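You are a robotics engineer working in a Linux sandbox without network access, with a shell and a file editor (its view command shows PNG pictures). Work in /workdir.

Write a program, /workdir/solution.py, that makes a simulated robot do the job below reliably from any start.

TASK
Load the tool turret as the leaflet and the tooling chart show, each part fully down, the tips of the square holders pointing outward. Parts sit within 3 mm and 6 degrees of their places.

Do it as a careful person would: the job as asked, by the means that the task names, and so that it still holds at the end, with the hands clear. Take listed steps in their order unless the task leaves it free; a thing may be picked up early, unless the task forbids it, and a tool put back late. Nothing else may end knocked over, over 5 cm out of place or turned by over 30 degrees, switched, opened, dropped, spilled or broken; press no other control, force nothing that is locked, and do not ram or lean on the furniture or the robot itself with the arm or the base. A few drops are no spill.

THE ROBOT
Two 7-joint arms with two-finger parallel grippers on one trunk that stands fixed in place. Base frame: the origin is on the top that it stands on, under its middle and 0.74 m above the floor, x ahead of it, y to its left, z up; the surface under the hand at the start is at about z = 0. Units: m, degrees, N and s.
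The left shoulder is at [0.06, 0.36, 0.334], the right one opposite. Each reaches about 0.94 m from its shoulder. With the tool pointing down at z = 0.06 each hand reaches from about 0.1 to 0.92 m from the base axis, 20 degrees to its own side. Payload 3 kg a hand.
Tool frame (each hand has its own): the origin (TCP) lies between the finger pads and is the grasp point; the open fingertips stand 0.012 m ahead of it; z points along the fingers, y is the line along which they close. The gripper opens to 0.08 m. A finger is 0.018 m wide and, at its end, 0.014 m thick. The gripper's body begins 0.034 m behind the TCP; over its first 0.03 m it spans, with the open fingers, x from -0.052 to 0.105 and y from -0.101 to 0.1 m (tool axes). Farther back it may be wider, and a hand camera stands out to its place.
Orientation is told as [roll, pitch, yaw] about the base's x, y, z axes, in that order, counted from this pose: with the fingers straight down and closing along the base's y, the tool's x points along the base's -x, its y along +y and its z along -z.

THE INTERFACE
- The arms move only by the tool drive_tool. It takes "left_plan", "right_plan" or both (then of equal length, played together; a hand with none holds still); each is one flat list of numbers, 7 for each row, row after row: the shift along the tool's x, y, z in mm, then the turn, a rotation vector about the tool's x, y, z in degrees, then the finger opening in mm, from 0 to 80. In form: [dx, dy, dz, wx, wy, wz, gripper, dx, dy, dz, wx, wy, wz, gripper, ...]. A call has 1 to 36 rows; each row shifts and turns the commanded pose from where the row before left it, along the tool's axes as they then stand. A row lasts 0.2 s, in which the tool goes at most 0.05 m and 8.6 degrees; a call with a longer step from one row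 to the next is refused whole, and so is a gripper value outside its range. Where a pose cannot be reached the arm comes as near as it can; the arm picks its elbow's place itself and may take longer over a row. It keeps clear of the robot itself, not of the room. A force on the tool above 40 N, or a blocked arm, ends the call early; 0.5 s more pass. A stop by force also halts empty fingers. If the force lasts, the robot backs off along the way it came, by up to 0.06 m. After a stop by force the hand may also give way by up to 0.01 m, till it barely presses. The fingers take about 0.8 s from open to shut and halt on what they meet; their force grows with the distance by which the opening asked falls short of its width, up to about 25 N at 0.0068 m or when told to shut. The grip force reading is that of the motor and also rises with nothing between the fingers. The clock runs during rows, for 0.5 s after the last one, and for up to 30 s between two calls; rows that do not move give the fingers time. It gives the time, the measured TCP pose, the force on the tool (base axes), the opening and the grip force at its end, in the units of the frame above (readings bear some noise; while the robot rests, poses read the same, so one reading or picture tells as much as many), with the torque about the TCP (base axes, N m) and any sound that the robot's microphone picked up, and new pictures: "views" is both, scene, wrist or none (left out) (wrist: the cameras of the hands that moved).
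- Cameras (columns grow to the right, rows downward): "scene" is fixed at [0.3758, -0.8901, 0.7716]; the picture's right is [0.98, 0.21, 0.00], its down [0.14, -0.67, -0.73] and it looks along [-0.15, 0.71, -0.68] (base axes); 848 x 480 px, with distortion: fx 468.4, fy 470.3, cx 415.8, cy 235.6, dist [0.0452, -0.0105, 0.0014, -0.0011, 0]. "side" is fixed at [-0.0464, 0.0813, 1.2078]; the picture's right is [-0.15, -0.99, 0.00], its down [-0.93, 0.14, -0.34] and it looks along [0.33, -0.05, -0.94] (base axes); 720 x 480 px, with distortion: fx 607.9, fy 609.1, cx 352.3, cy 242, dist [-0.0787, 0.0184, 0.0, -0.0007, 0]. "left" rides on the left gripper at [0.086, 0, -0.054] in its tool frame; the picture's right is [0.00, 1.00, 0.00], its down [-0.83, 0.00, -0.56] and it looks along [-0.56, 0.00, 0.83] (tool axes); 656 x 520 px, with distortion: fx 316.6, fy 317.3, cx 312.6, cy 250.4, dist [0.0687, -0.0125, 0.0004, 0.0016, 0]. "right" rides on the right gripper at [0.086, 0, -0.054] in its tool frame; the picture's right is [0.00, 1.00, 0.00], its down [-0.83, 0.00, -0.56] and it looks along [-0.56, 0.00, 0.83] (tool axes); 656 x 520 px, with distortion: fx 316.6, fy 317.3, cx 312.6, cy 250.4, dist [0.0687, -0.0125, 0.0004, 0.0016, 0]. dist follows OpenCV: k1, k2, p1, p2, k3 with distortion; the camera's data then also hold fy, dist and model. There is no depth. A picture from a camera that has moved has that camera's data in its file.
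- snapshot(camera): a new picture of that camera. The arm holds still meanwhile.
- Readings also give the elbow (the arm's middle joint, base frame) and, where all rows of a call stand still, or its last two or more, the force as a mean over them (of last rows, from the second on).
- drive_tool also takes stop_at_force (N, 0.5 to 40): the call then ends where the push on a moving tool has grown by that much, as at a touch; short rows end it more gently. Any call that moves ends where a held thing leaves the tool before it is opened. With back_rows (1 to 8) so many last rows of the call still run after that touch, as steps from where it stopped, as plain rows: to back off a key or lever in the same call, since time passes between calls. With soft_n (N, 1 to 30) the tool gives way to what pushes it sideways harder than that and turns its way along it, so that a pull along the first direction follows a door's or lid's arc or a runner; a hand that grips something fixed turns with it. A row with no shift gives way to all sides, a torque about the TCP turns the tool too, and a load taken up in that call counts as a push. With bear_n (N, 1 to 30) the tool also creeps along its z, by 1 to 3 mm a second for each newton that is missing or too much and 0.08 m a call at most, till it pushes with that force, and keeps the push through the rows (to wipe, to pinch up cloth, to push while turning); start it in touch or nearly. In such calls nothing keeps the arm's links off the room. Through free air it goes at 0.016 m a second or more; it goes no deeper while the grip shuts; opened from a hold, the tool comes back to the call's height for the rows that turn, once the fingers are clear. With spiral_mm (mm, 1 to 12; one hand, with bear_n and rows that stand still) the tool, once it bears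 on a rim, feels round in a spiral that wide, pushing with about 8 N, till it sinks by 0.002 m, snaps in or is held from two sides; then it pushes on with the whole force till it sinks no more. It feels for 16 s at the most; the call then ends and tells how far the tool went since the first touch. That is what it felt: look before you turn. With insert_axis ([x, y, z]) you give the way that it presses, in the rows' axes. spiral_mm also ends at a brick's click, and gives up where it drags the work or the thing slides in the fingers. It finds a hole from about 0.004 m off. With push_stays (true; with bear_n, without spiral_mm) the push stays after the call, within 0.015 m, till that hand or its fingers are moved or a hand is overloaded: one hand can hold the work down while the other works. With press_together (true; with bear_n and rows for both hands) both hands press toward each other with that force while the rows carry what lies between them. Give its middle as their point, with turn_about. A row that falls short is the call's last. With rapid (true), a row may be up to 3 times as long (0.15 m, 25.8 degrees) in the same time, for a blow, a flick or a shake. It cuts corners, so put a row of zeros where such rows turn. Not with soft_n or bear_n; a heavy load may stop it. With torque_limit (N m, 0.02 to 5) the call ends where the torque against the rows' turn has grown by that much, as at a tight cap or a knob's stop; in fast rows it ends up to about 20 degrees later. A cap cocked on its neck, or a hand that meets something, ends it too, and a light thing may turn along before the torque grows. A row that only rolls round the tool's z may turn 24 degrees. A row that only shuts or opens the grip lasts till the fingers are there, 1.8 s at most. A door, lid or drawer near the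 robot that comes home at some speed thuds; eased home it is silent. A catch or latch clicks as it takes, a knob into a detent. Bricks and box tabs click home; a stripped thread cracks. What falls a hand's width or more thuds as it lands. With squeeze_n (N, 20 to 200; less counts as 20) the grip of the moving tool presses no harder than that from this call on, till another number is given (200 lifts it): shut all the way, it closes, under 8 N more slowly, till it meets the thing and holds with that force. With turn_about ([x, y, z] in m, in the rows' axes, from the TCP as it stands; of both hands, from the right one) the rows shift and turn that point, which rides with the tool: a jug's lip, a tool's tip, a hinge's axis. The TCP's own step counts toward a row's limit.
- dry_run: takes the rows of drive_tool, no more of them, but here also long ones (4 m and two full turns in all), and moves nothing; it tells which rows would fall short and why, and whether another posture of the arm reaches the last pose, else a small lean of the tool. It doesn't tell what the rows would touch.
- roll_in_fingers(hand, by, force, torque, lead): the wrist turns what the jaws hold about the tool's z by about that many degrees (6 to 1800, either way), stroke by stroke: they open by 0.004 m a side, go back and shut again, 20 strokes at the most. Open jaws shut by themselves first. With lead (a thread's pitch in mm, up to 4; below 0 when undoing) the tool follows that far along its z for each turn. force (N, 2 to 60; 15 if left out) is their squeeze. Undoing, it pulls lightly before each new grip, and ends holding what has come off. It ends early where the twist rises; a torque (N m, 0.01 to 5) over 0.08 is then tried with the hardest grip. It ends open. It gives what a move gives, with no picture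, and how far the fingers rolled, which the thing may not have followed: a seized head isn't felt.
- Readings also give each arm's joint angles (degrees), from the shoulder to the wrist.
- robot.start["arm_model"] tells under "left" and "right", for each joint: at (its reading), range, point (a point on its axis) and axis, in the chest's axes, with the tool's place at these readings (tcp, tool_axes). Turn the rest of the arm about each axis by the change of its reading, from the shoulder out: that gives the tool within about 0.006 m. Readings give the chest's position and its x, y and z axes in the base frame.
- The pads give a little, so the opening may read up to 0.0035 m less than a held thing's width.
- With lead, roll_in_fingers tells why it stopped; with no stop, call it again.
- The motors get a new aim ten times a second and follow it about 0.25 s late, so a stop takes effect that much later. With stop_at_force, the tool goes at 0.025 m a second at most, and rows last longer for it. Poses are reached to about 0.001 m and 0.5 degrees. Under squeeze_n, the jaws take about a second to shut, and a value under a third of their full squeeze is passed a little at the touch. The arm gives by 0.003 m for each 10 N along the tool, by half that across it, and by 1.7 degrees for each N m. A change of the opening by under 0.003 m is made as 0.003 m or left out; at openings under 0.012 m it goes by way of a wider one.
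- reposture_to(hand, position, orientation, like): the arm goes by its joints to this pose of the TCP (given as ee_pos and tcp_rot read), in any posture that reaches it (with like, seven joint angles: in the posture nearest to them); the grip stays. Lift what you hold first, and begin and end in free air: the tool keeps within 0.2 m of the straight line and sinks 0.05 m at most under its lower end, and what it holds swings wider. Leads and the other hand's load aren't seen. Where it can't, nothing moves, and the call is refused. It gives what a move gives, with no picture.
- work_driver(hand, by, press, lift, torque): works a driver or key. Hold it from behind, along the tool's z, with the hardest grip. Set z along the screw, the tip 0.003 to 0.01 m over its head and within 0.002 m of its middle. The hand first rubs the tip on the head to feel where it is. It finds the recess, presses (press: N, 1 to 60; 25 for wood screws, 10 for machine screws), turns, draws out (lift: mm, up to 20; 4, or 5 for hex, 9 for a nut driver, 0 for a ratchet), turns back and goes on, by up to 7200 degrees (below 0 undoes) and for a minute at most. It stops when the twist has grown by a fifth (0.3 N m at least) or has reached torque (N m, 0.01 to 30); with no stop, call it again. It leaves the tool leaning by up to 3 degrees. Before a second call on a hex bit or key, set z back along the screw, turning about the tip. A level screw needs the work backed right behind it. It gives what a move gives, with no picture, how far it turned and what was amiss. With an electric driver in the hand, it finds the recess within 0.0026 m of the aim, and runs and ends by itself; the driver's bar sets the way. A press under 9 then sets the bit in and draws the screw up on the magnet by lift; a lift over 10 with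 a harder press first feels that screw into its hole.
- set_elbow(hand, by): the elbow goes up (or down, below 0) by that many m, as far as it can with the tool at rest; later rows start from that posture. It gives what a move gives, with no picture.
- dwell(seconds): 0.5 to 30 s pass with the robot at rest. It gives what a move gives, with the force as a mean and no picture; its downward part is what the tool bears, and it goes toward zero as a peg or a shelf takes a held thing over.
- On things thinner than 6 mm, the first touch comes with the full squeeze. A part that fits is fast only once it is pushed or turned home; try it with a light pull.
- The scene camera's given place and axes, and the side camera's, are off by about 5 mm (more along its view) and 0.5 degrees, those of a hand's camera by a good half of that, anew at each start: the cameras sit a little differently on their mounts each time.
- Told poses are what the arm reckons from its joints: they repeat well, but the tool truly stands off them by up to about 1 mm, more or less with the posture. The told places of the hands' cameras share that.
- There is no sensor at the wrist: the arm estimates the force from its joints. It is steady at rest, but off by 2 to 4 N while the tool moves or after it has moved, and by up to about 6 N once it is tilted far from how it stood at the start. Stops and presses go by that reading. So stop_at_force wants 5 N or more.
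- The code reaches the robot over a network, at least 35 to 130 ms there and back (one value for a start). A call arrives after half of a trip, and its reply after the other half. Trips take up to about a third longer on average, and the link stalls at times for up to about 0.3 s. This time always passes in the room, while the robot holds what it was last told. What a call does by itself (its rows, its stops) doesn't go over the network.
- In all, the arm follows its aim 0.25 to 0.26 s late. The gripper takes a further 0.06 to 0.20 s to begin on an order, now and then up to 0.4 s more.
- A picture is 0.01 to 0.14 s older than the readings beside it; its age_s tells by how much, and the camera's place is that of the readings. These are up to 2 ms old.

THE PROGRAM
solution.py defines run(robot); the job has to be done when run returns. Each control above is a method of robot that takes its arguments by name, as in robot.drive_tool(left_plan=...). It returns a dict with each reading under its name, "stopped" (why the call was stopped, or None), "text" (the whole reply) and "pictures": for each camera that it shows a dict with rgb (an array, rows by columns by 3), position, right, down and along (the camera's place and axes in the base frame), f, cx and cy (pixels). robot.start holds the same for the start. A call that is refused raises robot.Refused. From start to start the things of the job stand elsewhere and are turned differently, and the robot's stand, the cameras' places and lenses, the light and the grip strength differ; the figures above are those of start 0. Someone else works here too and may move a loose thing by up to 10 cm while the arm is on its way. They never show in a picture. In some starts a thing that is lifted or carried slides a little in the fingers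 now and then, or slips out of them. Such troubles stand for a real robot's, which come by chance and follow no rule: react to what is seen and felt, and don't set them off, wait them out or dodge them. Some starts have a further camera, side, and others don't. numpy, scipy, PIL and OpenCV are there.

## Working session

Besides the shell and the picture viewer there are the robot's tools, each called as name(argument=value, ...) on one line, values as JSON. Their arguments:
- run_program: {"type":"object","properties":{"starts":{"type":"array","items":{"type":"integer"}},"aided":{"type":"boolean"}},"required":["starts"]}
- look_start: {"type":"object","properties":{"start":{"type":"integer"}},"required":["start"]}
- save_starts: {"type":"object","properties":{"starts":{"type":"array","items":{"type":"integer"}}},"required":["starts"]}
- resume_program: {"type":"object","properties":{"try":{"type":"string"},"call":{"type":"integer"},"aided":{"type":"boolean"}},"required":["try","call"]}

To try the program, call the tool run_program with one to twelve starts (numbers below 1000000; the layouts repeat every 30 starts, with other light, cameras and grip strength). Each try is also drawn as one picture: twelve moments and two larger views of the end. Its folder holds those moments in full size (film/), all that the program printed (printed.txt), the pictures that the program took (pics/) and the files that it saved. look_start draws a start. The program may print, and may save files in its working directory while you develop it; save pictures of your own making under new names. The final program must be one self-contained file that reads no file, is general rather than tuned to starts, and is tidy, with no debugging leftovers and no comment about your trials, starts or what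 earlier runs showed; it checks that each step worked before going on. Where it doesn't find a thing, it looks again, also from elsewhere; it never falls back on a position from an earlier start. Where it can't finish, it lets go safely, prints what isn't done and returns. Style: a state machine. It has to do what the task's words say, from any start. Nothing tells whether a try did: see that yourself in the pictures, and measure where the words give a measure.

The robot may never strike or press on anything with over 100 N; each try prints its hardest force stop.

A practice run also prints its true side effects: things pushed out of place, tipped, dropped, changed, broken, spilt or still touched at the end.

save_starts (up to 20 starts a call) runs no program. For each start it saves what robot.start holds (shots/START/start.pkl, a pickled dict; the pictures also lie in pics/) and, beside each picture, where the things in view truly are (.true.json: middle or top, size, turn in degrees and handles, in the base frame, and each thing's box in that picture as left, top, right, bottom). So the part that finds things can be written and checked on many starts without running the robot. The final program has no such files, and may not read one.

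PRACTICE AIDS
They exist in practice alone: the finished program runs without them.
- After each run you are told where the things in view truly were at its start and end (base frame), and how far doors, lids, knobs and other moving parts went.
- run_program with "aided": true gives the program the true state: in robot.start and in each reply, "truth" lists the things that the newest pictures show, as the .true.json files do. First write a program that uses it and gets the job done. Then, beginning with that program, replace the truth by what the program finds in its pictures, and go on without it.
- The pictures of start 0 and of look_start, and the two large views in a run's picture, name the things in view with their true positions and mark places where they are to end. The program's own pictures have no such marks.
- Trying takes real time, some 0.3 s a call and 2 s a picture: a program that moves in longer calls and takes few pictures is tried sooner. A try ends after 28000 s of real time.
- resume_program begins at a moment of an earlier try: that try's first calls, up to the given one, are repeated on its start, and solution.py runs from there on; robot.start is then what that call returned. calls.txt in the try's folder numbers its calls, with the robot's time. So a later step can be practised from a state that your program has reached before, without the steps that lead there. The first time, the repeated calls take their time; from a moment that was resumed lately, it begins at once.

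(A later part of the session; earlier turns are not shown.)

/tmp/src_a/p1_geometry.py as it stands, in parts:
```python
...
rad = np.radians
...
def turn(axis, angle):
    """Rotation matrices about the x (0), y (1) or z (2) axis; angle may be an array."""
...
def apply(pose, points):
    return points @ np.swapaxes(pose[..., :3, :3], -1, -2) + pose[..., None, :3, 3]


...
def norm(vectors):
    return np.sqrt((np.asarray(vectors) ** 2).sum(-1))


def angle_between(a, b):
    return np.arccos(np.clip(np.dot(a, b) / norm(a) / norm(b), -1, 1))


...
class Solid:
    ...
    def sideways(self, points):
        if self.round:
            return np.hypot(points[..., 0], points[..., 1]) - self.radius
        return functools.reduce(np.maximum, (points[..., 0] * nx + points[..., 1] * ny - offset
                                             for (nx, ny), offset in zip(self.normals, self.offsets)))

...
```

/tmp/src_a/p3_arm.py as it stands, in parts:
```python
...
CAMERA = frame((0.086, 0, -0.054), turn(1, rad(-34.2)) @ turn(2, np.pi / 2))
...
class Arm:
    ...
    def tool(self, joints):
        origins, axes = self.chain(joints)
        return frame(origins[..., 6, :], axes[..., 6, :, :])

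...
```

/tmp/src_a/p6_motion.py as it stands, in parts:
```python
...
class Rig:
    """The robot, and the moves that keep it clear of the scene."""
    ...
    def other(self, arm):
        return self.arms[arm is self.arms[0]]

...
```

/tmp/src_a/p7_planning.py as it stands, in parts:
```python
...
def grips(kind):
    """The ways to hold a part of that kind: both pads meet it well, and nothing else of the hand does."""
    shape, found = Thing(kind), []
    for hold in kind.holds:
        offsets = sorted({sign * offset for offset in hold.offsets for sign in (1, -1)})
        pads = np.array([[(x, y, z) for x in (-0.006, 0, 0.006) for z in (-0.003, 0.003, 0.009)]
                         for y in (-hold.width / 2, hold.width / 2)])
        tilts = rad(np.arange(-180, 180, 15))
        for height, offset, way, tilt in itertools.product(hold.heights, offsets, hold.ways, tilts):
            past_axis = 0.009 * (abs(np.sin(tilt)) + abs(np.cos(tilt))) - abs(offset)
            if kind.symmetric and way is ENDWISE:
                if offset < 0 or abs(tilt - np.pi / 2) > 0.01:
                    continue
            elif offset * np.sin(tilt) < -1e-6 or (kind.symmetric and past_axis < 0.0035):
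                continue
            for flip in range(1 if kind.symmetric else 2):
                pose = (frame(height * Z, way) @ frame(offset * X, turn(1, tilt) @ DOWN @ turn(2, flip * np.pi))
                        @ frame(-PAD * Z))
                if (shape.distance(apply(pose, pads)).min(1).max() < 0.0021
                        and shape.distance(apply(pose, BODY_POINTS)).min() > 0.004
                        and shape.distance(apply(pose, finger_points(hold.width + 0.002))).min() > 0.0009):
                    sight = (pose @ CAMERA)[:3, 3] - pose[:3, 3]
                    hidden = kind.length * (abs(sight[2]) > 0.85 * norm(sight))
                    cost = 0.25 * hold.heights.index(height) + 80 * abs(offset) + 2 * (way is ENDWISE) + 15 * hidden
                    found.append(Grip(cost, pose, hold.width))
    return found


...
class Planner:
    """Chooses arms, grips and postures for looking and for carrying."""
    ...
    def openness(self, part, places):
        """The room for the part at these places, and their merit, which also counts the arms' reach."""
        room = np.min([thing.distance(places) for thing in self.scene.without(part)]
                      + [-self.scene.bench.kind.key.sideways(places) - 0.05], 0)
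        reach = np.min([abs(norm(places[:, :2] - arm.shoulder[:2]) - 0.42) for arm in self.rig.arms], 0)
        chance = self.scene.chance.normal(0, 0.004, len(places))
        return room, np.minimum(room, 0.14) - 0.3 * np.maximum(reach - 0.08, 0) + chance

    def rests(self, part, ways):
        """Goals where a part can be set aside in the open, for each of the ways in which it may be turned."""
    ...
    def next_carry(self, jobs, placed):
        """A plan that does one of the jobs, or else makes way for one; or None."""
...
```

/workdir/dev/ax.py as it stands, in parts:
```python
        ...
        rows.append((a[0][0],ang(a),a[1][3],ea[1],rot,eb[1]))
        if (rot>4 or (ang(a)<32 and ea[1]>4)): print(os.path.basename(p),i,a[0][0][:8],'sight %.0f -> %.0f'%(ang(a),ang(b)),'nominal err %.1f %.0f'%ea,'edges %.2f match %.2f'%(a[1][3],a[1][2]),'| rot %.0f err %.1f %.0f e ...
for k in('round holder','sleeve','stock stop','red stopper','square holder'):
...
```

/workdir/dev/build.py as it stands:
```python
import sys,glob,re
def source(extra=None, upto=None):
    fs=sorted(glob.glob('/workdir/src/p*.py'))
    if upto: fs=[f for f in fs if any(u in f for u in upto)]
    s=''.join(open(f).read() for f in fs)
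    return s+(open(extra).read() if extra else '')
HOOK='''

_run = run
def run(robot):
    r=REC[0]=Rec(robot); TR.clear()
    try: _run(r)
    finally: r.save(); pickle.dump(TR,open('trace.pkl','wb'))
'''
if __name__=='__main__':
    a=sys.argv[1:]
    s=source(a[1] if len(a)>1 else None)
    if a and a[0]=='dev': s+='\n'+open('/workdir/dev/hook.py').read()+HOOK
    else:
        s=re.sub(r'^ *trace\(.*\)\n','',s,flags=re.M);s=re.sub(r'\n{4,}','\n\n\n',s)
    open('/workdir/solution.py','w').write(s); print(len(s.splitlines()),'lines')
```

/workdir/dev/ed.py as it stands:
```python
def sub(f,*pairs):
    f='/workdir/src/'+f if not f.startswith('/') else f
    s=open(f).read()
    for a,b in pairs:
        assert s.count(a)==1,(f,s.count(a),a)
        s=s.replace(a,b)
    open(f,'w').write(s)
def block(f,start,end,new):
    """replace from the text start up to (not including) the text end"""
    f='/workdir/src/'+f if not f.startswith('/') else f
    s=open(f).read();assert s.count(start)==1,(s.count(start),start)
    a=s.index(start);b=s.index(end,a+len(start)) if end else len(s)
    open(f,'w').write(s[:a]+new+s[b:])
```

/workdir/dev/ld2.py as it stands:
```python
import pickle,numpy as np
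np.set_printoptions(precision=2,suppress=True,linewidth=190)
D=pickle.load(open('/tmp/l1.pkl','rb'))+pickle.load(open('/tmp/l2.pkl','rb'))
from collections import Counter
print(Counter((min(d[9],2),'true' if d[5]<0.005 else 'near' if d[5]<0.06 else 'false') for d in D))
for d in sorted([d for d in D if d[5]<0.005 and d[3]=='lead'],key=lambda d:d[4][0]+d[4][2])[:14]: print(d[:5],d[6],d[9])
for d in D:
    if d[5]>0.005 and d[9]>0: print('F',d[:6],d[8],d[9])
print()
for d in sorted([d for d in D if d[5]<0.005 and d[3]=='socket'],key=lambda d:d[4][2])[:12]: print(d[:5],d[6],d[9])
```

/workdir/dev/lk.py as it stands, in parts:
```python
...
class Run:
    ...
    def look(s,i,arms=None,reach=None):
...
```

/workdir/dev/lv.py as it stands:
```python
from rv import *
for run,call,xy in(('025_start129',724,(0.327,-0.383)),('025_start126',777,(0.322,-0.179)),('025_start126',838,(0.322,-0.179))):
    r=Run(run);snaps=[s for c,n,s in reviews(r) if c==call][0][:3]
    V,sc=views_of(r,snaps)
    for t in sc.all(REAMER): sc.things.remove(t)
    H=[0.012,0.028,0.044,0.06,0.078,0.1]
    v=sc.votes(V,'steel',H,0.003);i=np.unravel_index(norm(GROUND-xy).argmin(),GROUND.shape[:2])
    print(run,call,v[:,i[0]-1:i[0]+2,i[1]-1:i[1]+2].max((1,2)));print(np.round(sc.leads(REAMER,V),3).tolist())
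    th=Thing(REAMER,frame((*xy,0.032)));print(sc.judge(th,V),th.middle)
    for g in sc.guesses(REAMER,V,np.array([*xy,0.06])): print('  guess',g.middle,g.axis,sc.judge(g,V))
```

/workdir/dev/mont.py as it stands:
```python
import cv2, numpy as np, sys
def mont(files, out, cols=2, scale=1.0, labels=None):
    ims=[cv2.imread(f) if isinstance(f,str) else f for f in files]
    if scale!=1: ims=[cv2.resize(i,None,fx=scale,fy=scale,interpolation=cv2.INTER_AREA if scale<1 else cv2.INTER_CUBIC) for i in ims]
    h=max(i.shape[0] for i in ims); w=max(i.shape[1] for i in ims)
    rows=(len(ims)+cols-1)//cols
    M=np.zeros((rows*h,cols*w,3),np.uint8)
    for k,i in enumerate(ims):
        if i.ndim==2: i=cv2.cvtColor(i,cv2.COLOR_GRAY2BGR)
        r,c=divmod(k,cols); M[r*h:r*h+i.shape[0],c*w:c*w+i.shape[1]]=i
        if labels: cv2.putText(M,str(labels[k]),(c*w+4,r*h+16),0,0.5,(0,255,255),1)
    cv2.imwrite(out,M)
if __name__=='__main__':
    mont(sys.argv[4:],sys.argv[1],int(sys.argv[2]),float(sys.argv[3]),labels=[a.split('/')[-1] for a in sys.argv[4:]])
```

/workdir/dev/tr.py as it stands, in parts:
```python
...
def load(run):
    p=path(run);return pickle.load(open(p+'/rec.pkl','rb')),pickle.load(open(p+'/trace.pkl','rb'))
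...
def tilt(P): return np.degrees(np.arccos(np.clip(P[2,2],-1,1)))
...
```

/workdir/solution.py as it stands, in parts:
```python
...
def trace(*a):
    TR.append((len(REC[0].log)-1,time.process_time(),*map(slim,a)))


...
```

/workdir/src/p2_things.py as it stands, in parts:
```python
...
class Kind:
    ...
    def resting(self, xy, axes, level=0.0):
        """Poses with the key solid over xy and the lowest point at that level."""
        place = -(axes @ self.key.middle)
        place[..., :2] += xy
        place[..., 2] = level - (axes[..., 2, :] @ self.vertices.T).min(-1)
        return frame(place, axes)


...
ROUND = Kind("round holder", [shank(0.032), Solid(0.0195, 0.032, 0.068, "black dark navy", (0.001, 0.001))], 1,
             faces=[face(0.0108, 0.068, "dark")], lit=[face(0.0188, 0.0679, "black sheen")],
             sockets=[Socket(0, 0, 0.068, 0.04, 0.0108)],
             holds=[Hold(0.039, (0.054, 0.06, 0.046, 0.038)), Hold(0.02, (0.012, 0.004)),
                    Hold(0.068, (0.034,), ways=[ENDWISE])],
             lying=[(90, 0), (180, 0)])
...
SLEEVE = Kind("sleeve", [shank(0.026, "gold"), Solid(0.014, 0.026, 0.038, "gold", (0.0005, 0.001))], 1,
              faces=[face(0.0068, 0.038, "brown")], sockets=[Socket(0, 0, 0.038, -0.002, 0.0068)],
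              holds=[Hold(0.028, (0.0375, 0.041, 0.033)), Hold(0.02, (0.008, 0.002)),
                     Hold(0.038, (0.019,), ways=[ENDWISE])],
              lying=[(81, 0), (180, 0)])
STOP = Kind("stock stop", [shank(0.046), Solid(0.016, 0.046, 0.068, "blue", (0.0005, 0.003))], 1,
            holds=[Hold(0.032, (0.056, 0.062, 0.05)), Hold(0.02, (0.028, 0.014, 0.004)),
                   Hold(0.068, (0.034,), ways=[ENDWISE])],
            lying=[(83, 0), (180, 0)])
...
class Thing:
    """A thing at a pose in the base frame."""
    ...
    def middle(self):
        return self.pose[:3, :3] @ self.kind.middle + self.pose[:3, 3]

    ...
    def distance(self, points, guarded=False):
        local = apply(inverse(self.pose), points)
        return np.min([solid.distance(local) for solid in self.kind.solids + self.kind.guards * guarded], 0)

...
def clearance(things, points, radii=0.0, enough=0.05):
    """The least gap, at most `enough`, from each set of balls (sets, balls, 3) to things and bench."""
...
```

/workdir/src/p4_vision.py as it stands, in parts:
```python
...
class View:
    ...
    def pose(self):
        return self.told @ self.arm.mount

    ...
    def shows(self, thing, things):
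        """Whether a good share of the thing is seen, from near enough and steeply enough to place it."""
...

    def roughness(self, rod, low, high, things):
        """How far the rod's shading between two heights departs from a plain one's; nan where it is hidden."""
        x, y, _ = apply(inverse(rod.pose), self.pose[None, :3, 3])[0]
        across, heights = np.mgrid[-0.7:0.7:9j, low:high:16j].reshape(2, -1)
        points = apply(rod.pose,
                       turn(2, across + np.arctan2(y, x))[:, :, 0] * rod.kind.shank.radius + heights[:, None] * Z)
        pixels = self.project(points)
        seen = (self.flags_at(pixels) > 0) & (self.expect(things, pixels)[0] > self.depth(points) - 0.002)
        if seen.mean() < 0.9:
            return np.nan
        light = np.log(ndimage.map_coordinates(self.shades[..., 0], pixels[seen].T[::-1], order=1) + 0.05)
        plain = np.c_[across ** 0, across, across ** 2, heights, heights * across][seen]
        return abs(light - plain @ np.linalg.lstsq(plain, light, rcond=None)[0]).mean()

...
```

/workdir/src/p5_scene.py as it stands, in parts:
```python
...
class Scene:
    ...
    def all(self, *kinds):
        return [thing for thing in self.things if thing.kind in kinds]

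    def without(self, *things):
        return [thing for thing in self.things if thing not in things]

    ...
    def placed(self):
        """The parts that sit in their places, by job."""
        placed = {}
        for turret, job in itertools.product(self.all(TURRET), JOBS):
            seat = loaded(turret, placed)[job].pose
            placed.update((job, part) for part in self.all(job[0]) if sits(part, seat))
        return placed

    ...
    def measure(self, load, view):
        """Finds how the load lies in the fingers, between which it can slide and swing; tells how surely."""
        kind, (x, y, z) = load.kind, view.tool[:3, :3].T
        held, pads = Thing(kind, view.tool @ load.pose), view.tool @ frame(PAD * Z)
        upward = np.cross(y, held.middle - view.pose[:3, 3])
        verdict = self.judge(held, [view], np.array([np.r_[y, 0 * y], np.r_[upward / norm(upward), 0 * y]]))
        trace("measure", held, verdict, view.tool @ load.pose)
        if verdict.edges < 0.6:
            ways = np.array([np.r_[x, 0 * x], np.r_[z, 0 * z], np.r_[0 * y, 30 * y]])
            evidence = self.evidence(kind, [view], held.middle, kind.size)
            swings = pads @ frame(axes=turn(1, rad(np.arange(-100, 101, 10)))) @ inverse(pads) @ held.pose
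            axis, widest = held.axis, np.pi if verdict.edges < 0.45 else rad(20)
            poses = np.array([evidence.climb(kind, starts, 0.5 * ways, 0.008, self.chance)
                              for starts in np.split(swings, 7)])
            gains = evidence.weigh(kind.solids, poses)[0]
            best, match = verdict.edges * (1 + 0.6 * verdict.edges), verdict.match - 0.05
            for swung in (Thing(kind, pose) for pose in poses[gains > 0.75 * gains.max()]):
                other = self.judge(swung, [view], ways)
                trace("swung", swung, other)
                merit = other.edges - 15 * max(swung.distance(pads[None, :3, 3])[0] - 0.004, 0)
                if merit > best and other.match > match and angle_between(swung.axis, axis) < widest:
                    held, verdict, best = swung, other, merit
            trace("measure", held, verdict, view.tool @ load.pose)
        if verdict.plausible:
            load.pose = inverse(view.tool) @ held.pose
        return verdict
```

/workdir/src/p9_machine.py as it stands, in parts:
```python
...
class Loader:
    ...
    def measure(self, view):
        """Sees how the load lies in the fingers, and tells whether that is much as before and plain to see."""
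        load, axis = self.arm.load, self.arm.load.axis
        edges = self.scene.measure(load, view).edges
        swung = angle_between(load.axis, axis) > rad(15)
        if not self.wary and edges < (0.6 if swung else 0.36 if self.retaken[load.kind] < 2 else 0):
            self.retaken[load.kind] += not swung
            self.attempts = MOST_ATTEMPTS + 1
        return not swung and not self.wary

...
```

```bash
cd /workdir/dev; export OMP_NUM_THREADS=1 OPENBLAS_NUM_THREADS=1; rm -rf /tmp/src_b; cp -r ../src /tmp/src_b; python - <<'E'
from ed import sub
sub('p4_vision.py',('''    def roughness(self, rod, low, high, things):''','''    def end_on(self, thing):
        """Whether the thing is seen nearly along its axis, so that its tilt hardly shows."""
        sight = self.pose[:3, 3] - thing.middle
        return abs(sight @ thing.axis) > 0.9 * norm(sight)

    def roughness(self, rod, low, high, things):'''))
sub('p5_scene.py',('''            axis, widest = held.axis, np.pi if verdict.edges < 0.45 else rad(20)
''','''            axis, widest = held.axis, np.pi if verdict.edges < 0.45 else rad(20)
            widest_end_on = np.pi if verdict.edges < 0.4 or verdict.match < 0.78 else rad(4)
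'''),('''                if merit > best and other.match > match and angle_between(swung.axis, axis) < widest:
''','''                allowed = min(widest, widest_end_on) if view.end_on(swung) else widest
                if merit > best and other.match > match and angle_between(swung.axis, axis) < allowed:
'''))
sub('p7_planning.py',('''                    hidden = kind.length * (abs(sight[2]) > 0.85 * norm(sight))
''','''                    hidden = kind.length * sum(abs(sight[2]) > share * norm(sight) for share in (0.85, 0.94))
'''),('''[-self.scene.bench.kind.key.sideways(places) - 0.05], 0)
''','''[-self.scene.bench.kind.key.sideways(places) - 0.05], 0)
'''))
sub('p9_machine.py',('''        if not self.wary and edges < (0.6 if swung else 0.36 if self.retaken[load.kind] < 2 else 0):
''','''        unsure = (edges < 0.6 or view.end_on(Thing(load.kind, view.tool @ load.pose)) if swung
                  else edges < 0.36 and self.retaken[load.kind] < 2)
        if unsure and not self.wary:
'''))
E
python mt.py 031_start222 216 302 | grep -v "^  "; python mt.py 031_start223 304 165| grep -v "^  "; python mt.py 031_start224 198| grep -v "^  "; python mt.py 025_start129 408| grep -v "^  ";  python mt.py 023_start127 162 372| grep -v "^  "; python mt.py 024_start134 223| grep -v "^  "; python mt.py 023_start142 237| grep -v "^  "; python mt.py 025_start141 178| grep -v "^  "; python mt.py 031_start227 170| grep -v "^  "
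python - <<'E'
from lk import *
for run in ('031_start222','031_start223','031_start227','031_start220'):
    r=Run(run);k=max(r.snaps);v,sc,arm=r.look(k);b=sc.bench.kind.vertices;print(run,b.min(0),b.max(0))
E
```

```text
031_start222 216 round holder ok  was [-0.8  0.7  0.6] 0 now [-0.4 -0.6  0.8] 0/0 [0.91 0.46] [0.91 0.46]
031_start222 302 round holder ok  was [ 0.7  0.1 -3.5] 0 now [-0.1  0.1 -3.3] 0/0 [0.82 0.43] [0.82 0.43]
031_start223 304 sleeve ok  was [-0.4  0.5  0.3] 0 now [0.8 0.9 0.4] 0/1 [0.88 0.6 ] [0.88 0.6 ]
031_start223 165 square holder ok  was [ 0.4 -0.8  4.9] 0 now [-0.5  0.5  0.2] 6/7 [0.92 0.49] [0.97 0.84]
031_start224 198 round holder BAD was [-13.  -11.   -0.7] 0 now [-2.7 -2.7 -1. ] 31/39 [0.72 0.36] [0.86 0.68]
025_start129 408 round holder ok  was [ 0.5 -0.2  0.6] 90 now [ 0.8 -0.1  0.6] 90/89 [0.96 0.53] [0.96 0.53]
023_start127 162 round holder ok  was [-0.9 -1.8  0.3] 0 now [-0.8 -1.7  0.4] 0/0 [0.94 0.44] [0.94 0.44]
023_start127 372 sleeve ok  was [-0.1 -0.2 -1. ] 0 now [-0.2 -0.3 -1. ] 0/0 [0.93 0.52] [0.93 0.52]
024_start134 223 round holder ok  was [-15.3 -16.3  -3.7] 0 now [ 0.2 -1.9 -0.1] 50/51 [0.73 0.36] [0.93 0.56]
023_start142 237 round holder ok  was [-2.5 -0.6  7.2] 90 now [-0.  -1.3  0.1] 105/106 [0.93 0.41] [0.95 0.66]
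025_start141 178 square holder ok  was [ 1.8  6.6 -1.5] 0 now [-0.4  0.2  0.3] 9/9 [0.81 0.36] [0.82 0.6 ]
031_start227 170 square holder ok  was [-0.3  0.3  5.3] 0 now [ 1.5  0.2 -1.4] 5/2 [0.83 0.37] [0.88 0.67]
031_start222 [-0.05 -0.9  -0.  ] [0.76 0.49 0.  ]
031_start223 [-0.05 -0.9  -0.  ] [0.77 0.49 0.  ]
031_start227 [-0.05 -0.51 -0.  ] [0.76 0.89 0.  ]
031_start220 [-0.05 -0.79 -0.  ] [0.77 0.59 0.  ]
```

```bash
cd /workdir/dev; export OMP_NUM_THREADS=1 OPENBLAS_NUM_THREADS=1; python - <<'E'
from ed import sub
sub('p7_planning.py',('''        """The room for the part at these places, and their merit, which also counts the arms' reach."""
        room = np.min([thing.distance(places) for thing in self.scene.without(part)]
                      + [-self.scene.bench.kind.key.sideways(places) - 0.05], 0)
''','''        """The room for the part at these places, and their merit, which also counts reach and the bench's edge."""
        inside = -self.scene.bench.kind.key.sideways(places)
        room = np.min([thing.distance(places) for thing in self.scene.without(part)] + [inside - 0.05], 0)
'''),('''        return room, np.minimum(room, 0.14) - 0.3 * np.maximum(reach - 0.08, 0) + chance
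''','''        return room, np.minimum(room, 0.14) - 0.3 * (np.maximum(reach - 0.08, 0) + np.maximum(0.3 - inside, 0)) + chance
'''))
E
python build.py final; python lint.py; cat ends.py | head -30
```

```text
2198 lines
2198 lines; 0 over 120
import sys,glob,cv2,numpy as np
ims=[]
for d in sorted(glob.glob(f'/workdir/runs/{sys.argv[1]}_start*')):
    ps=sorted(glob.glob(d+'/pics/*.png'))
    im=cv2.imread(ps[-2]); h,w=im.shape[:2]
    im=cv2.resize(im[h//2-170:h//2+150,w//2-175:w//2+145],(380,380),interpolation=cv2.INTER_CUBIC)
    cv2.putText(im,d.split('start')[-1],(5,22),0,0.7,(0,255,255),2); ims.append(im)
while len(ims)%4: ims.append(ims[0]*0)
cv2.imwrite('/workdir/view/a.png',np.vstack([np.hstack(ims[i:i+4]) for i in range(0,len(ims),4)]))
```

```bash
cd /workdir/dev; head -40 pl.py; cat all.sh; for f in so.py so2.py so3.py so4.py ld.py ld2.py ls.py lv.py sl.py; do echo "$f: $(head -1 $f | cut -c1-150)"; done
```

```text
from lk import *
rng=np.random.default_rng(0);out=[]
for run in sys.argv[1:]:
    r=Run(run);part=None;n=0;seen=Counter()
    for t in r.T:
        if t[2]=='plan': part=t[3] and t[3]['part']
        if t[2]=='state': st=t[3]
        if t[2]=='snap' and st in('APPROACH','GRIP','RELEASE') and not t[3]['load']:
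            v,sc,arm=r.look(t[0]);K=KINDS[part[0]];th=min(sc.all(K),key=lambda t:norm(t.middle-v.tool[:3,3]))
            key=(st,*np.round(th.middle,2));seen[key]+=1
            if seen[key]>2 or not v.shows(th,sc.things): continue
            P=th.pose
            for k in range(3):
                a=rng.uniform(0,6.28);th.pose=shifted(P,(k>0)*rng.uniform(0.012,0.05)*np.array([np.cos(a),np.sin(a),0]))
                if k and (sc.overlaps(th) or not v.shows(th,sc.things)): continue
                ver=sc.judge(th,[v]);ev=sc.evidence(K,[v],th.middle,0.003,[th],1.5)
                m2=ev.weigh(K.solids,th.pose[None])[2][0] if ev.views else 0
                out.append((run,t[0],st,K.name,k>0,ver.match,m2,ver.edges,norm((th.pose-P)[:3,3])))
pickle.dump(out,open(f'/tmp/pl_{sys.argv[1]}.pkl','wb'))
#!/bin/bash
# run a script over all surveys on two processes
cd /workdir/dev; export OMP_NUM_THREADS=1 OPENBLAS_NUM_THREADS=1
R=($(python -c "from data import SURV;print(*SURV)")); n=$(( ${#R[@]} / 2 ))
python $1 ${R[@]:0:$n} > /tmp/a.txt 2>&1 & python $1 ${R[@]:$n} > /tmp/b.txt 2>&1; wait; cat /tmp/a.txt /tmp/b.txt
so.py: from lk import *
so2.py: from so import *
so3.py: from so import *
so4.py: from so import *
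ld.py: """verdicts of true and false leads in local reviews, with all loose parts forgotten: ld.py out RUN..."""
ld2.py: import pickle,numpy as np
ls.py: """statistics of the last press before a release"""
lv.py: from rv import *
sl.py: """Truth of the held part in the tool frame, against the load model before each look."""
```

```bash
cd /workdir/dev; export OMP_NUM_THREADS=1 OPENBLAS_NUM_THREADS=1; cat > eo.py <<'E'
"""plans for lying parts, old and new cost of end-on grips"""
import sys,build
old=sys.argv[1]=='old'
src=build.source()
if old: src=src.replace('for share in (0.85, 0.94)','for share in (0.85,)')
build.source=lambda *a,**k:src
from lk import *
rng=np.random.default_rng(1)
class R0: pass
for run in ('031_start220','031_start221','031_start226','031_start228'):
    r=Run(run)
    for kind,job in ((ROUND,(ROUND,7)),(SLEEVE,(SLEEVE,5)),(STOP,(STOP,7))):
        i=[t[0] for t in r.T if t[2]=='plan' and t[3] and t[3]['part'][0]==kind.name and t[3]['job']==job[1]][0]
        for n in range(3):
            v,sc,arm=r.look(max(k for k in r.snaps if k<=i))
            rig=Rig.__new__(Rig);rig.arms=sc.arms;rig.scene=sc;P=Planner(rig);placed=sc.placed()
            part=[p for p in sc.all(kind) if p not in placed.values()][0]
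            while True:
                xy=rng.uniform((0.15,-0.6),(0.5,0.6));part.pose=kind.resting(xy,turn(2,rng.uniform(0,6.28))@kind.rests[1])
                if clearance(sc.without(part),apply(part.pose,kind.surface)[None]+(0,0,0.06))[0]>0.03 and min(t.distance(part.middle[None])[0] for t in sc.without(part))>0.06 and sc.bench.kind.key.sideways(part.middle)<-0.08: break
            P.assessed=set(sc.things);t=time.time()
            sc.things[:]=[t_ for t_ in sc.things if t_.kind is not kind or t_ is part or t_ in placed.values()]
            p=P.next_carry([job],placed)
            if p and p.width:
                s=(p.pick.tool@CAMERA)[:3,3]-p.part.middle
                print(run[-3:],kind.name[:6],'job' if p.job else 'aside','cost %.1f'%p.cost,'sight %.0f'%np.degrees(angle_between(s,p.part.axis)),'lean %.0f'%(180-TRM.tilt(p.pick.tool)),'t %.0f'%(time.time()-t),flush=True)
            else: print(run[-3:],kind.name[:6],p and 'nudge')
E
(python eo.py old > /tmp/a.txt 2>&1 & python eo.py new > /tmp/b.txt 2>&1; wait); paste /tmp/a.txt /tmp/b.txt
```

```text
220 round  job cost 6.4 sight 18 lean 15 t 8	220 round  job cost 7.4 sight 18 lean 15 t 9
220 round  job cost 7.0 sight 87 lean 45 t 8	220 round  job cost 7.0 sight 87 lean 45 t 7
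220 round  job cost 7.4 sight 18 lean 15 t 6	220 round  job cost 8.4 sight 105 lean 33 t 6
220 sleeve job cost 6.9 sight 104 lean 21 t 6	220 sleeve job cost 6.9 sight 104 lean 21 t 6
220 sleeve nudge	220 sleeve nudge
220 sleeve aside cost 2.7 sight 134 lean 6 t 8	220 sleeve aside cost 2.7 sight 134 lean 6 t 7
220 stock  job cost 5.8 sight 118 lean 8 t 7	220 stock  job cost 5.8 sight 118 lean 8 t 6
220 stock  job cost 4.8 sight 103 lean 27 t 3	220 stock  job cost 4.8 sight 103 lean 27 t 3
220 stock  job cost 8.0 sight 100 lean 27 t 3	220 stock  job cost 8.0 sight 100 lean 27 t 3
221 round  job cost 7.1 sight 18 lean 15 t 8	221 round  job cost 8.1 sight 18 lean 15 t 8
221 round  aside cost 7.6 sight 77 lean 33 t 6	221 round  aside cost 7.6 sight 77 lean 33 t 6
221 round  job cost 7.2 sight 101 lean 33 t 6	221 round  job cost 7.2 sight 101 lean 33 t 6
221 sleeve aside cost 16.0 sight 90 lean 17 t 5	221 sleeve aside cost 16.0 sight 90 lean 17 t 5
221 sleeve job cost 5.6 sight 104 lean 21 t 5	221 sleeve job cost 5.6 sight 104 lean 21 t 5
221 sleeve job cost 6.9 sight 103 lean 25 t 5	221 sleeve job cost 6.9 sight 103 lean 25 t 5
221 stock  job cost 5.1 sight 89 lean 38 t 6	221 stock  job cost 5.1 sight 89 lean 38 t 4
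221 stock  job cost 3.4 sight 89 lean 38 t 1	221 stock  job cost 3.4 sight 89 lean 38 t 1
221 stock  job cost 4.2 sight 105 lean 23 t 4	221 stock  job cost 4.2 sight 105 lean 23 t 4
226 round  job cost 5.8 sight 87 lean 45 t 7	226 round  job cost 5.8 sight 87 lean 45 t 5
226 round  job cost 5.6 sight 87 lean 45 t 6	226 round  job cost 5.6 sight 87 lean 45 t 5
226 round  job cost 6.1 sight 87 lean 45 t 6	226 round  job cost 6.1 sight 87 lean 45 t 5
226 sleeve job cost 4.7 sight 89 lean 36 t 4	226 sleeve job cost 4.7 sight 89 lean 36 t 4
226 sleeve aside cost 1.9 sight 47 lean 0 t 7	226 sleeve aside cost 1.9 sight 47 lean 0 t 7
226 sleeve job cost 4.7 sight 89 lean 36 t 5	226 sleeve job cost 4.7 sight 89 lean 36 t 4
226 stock  job cost 5.0 sight 120 lean 8 t 4	226 stock  job cost 5.0 sight 120 lean 8 t 4
226 stock  job cost 7.3 sight 7 lean 27 t 4	226 stock  job cost 8.4 sight 7 lean 27 t 4
226 stock  job cost 6.2 sight 15 lean 8 t 8	226 stock  job cost 6.8 sight 28 lean 17 t 8
228 round  aside cost 9.5 sight 18 lean 21 t 13	228 round  aside cost 9.6 sight 29 lean 15 t 23
228 round  job cost 7.2 sight 5 lean 30 t 11	228 round  job cost 7.5 sight 87 lean 45 t 11
228 round  job cost 7.7 sight 87 lean 47 t 6	228 round  job cost 7.7 sight 87 lean 47 t 6
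228 sleeve job cost 7.6 sight 103 lean 25 t 7	228 sleeve job cost 7.6 sight 103 lean 25 t 6
228 sleeve job cost 8.6 sight 103 lean 25 t 7	228 sleeve job cost 8.6 sight 103 lean 25 t 8
228 sleeve job cost 6.3 sight 104 lean 21 t 7	228 sleeve job cost 6.3 sight 104 lean 21 t 7
228 stock  aside cost 4.7 sight 90 lean 17 t 4	228 stock  aside cost 4.7 sight 90 lean 17 t 4
228 stock  aside cost 4.8 sight 90 lean 7 t 3	228 stock  aside cost 4.8 sight 90 lean 7 t 3
228 stock  job cost 6.4 sight 27 lean 7 t 7	228 stock  job cost 6.4 sight 27 lean 7 t 7
```

```bash
cd /workdir; python dev/build.py final; cp solution.py dev/final_b.py; rm -rf /tmp/src_b; cp -r src /tmp/src_b; grep -c "trace(" solution.py
```

```text
2198 lines
0
```

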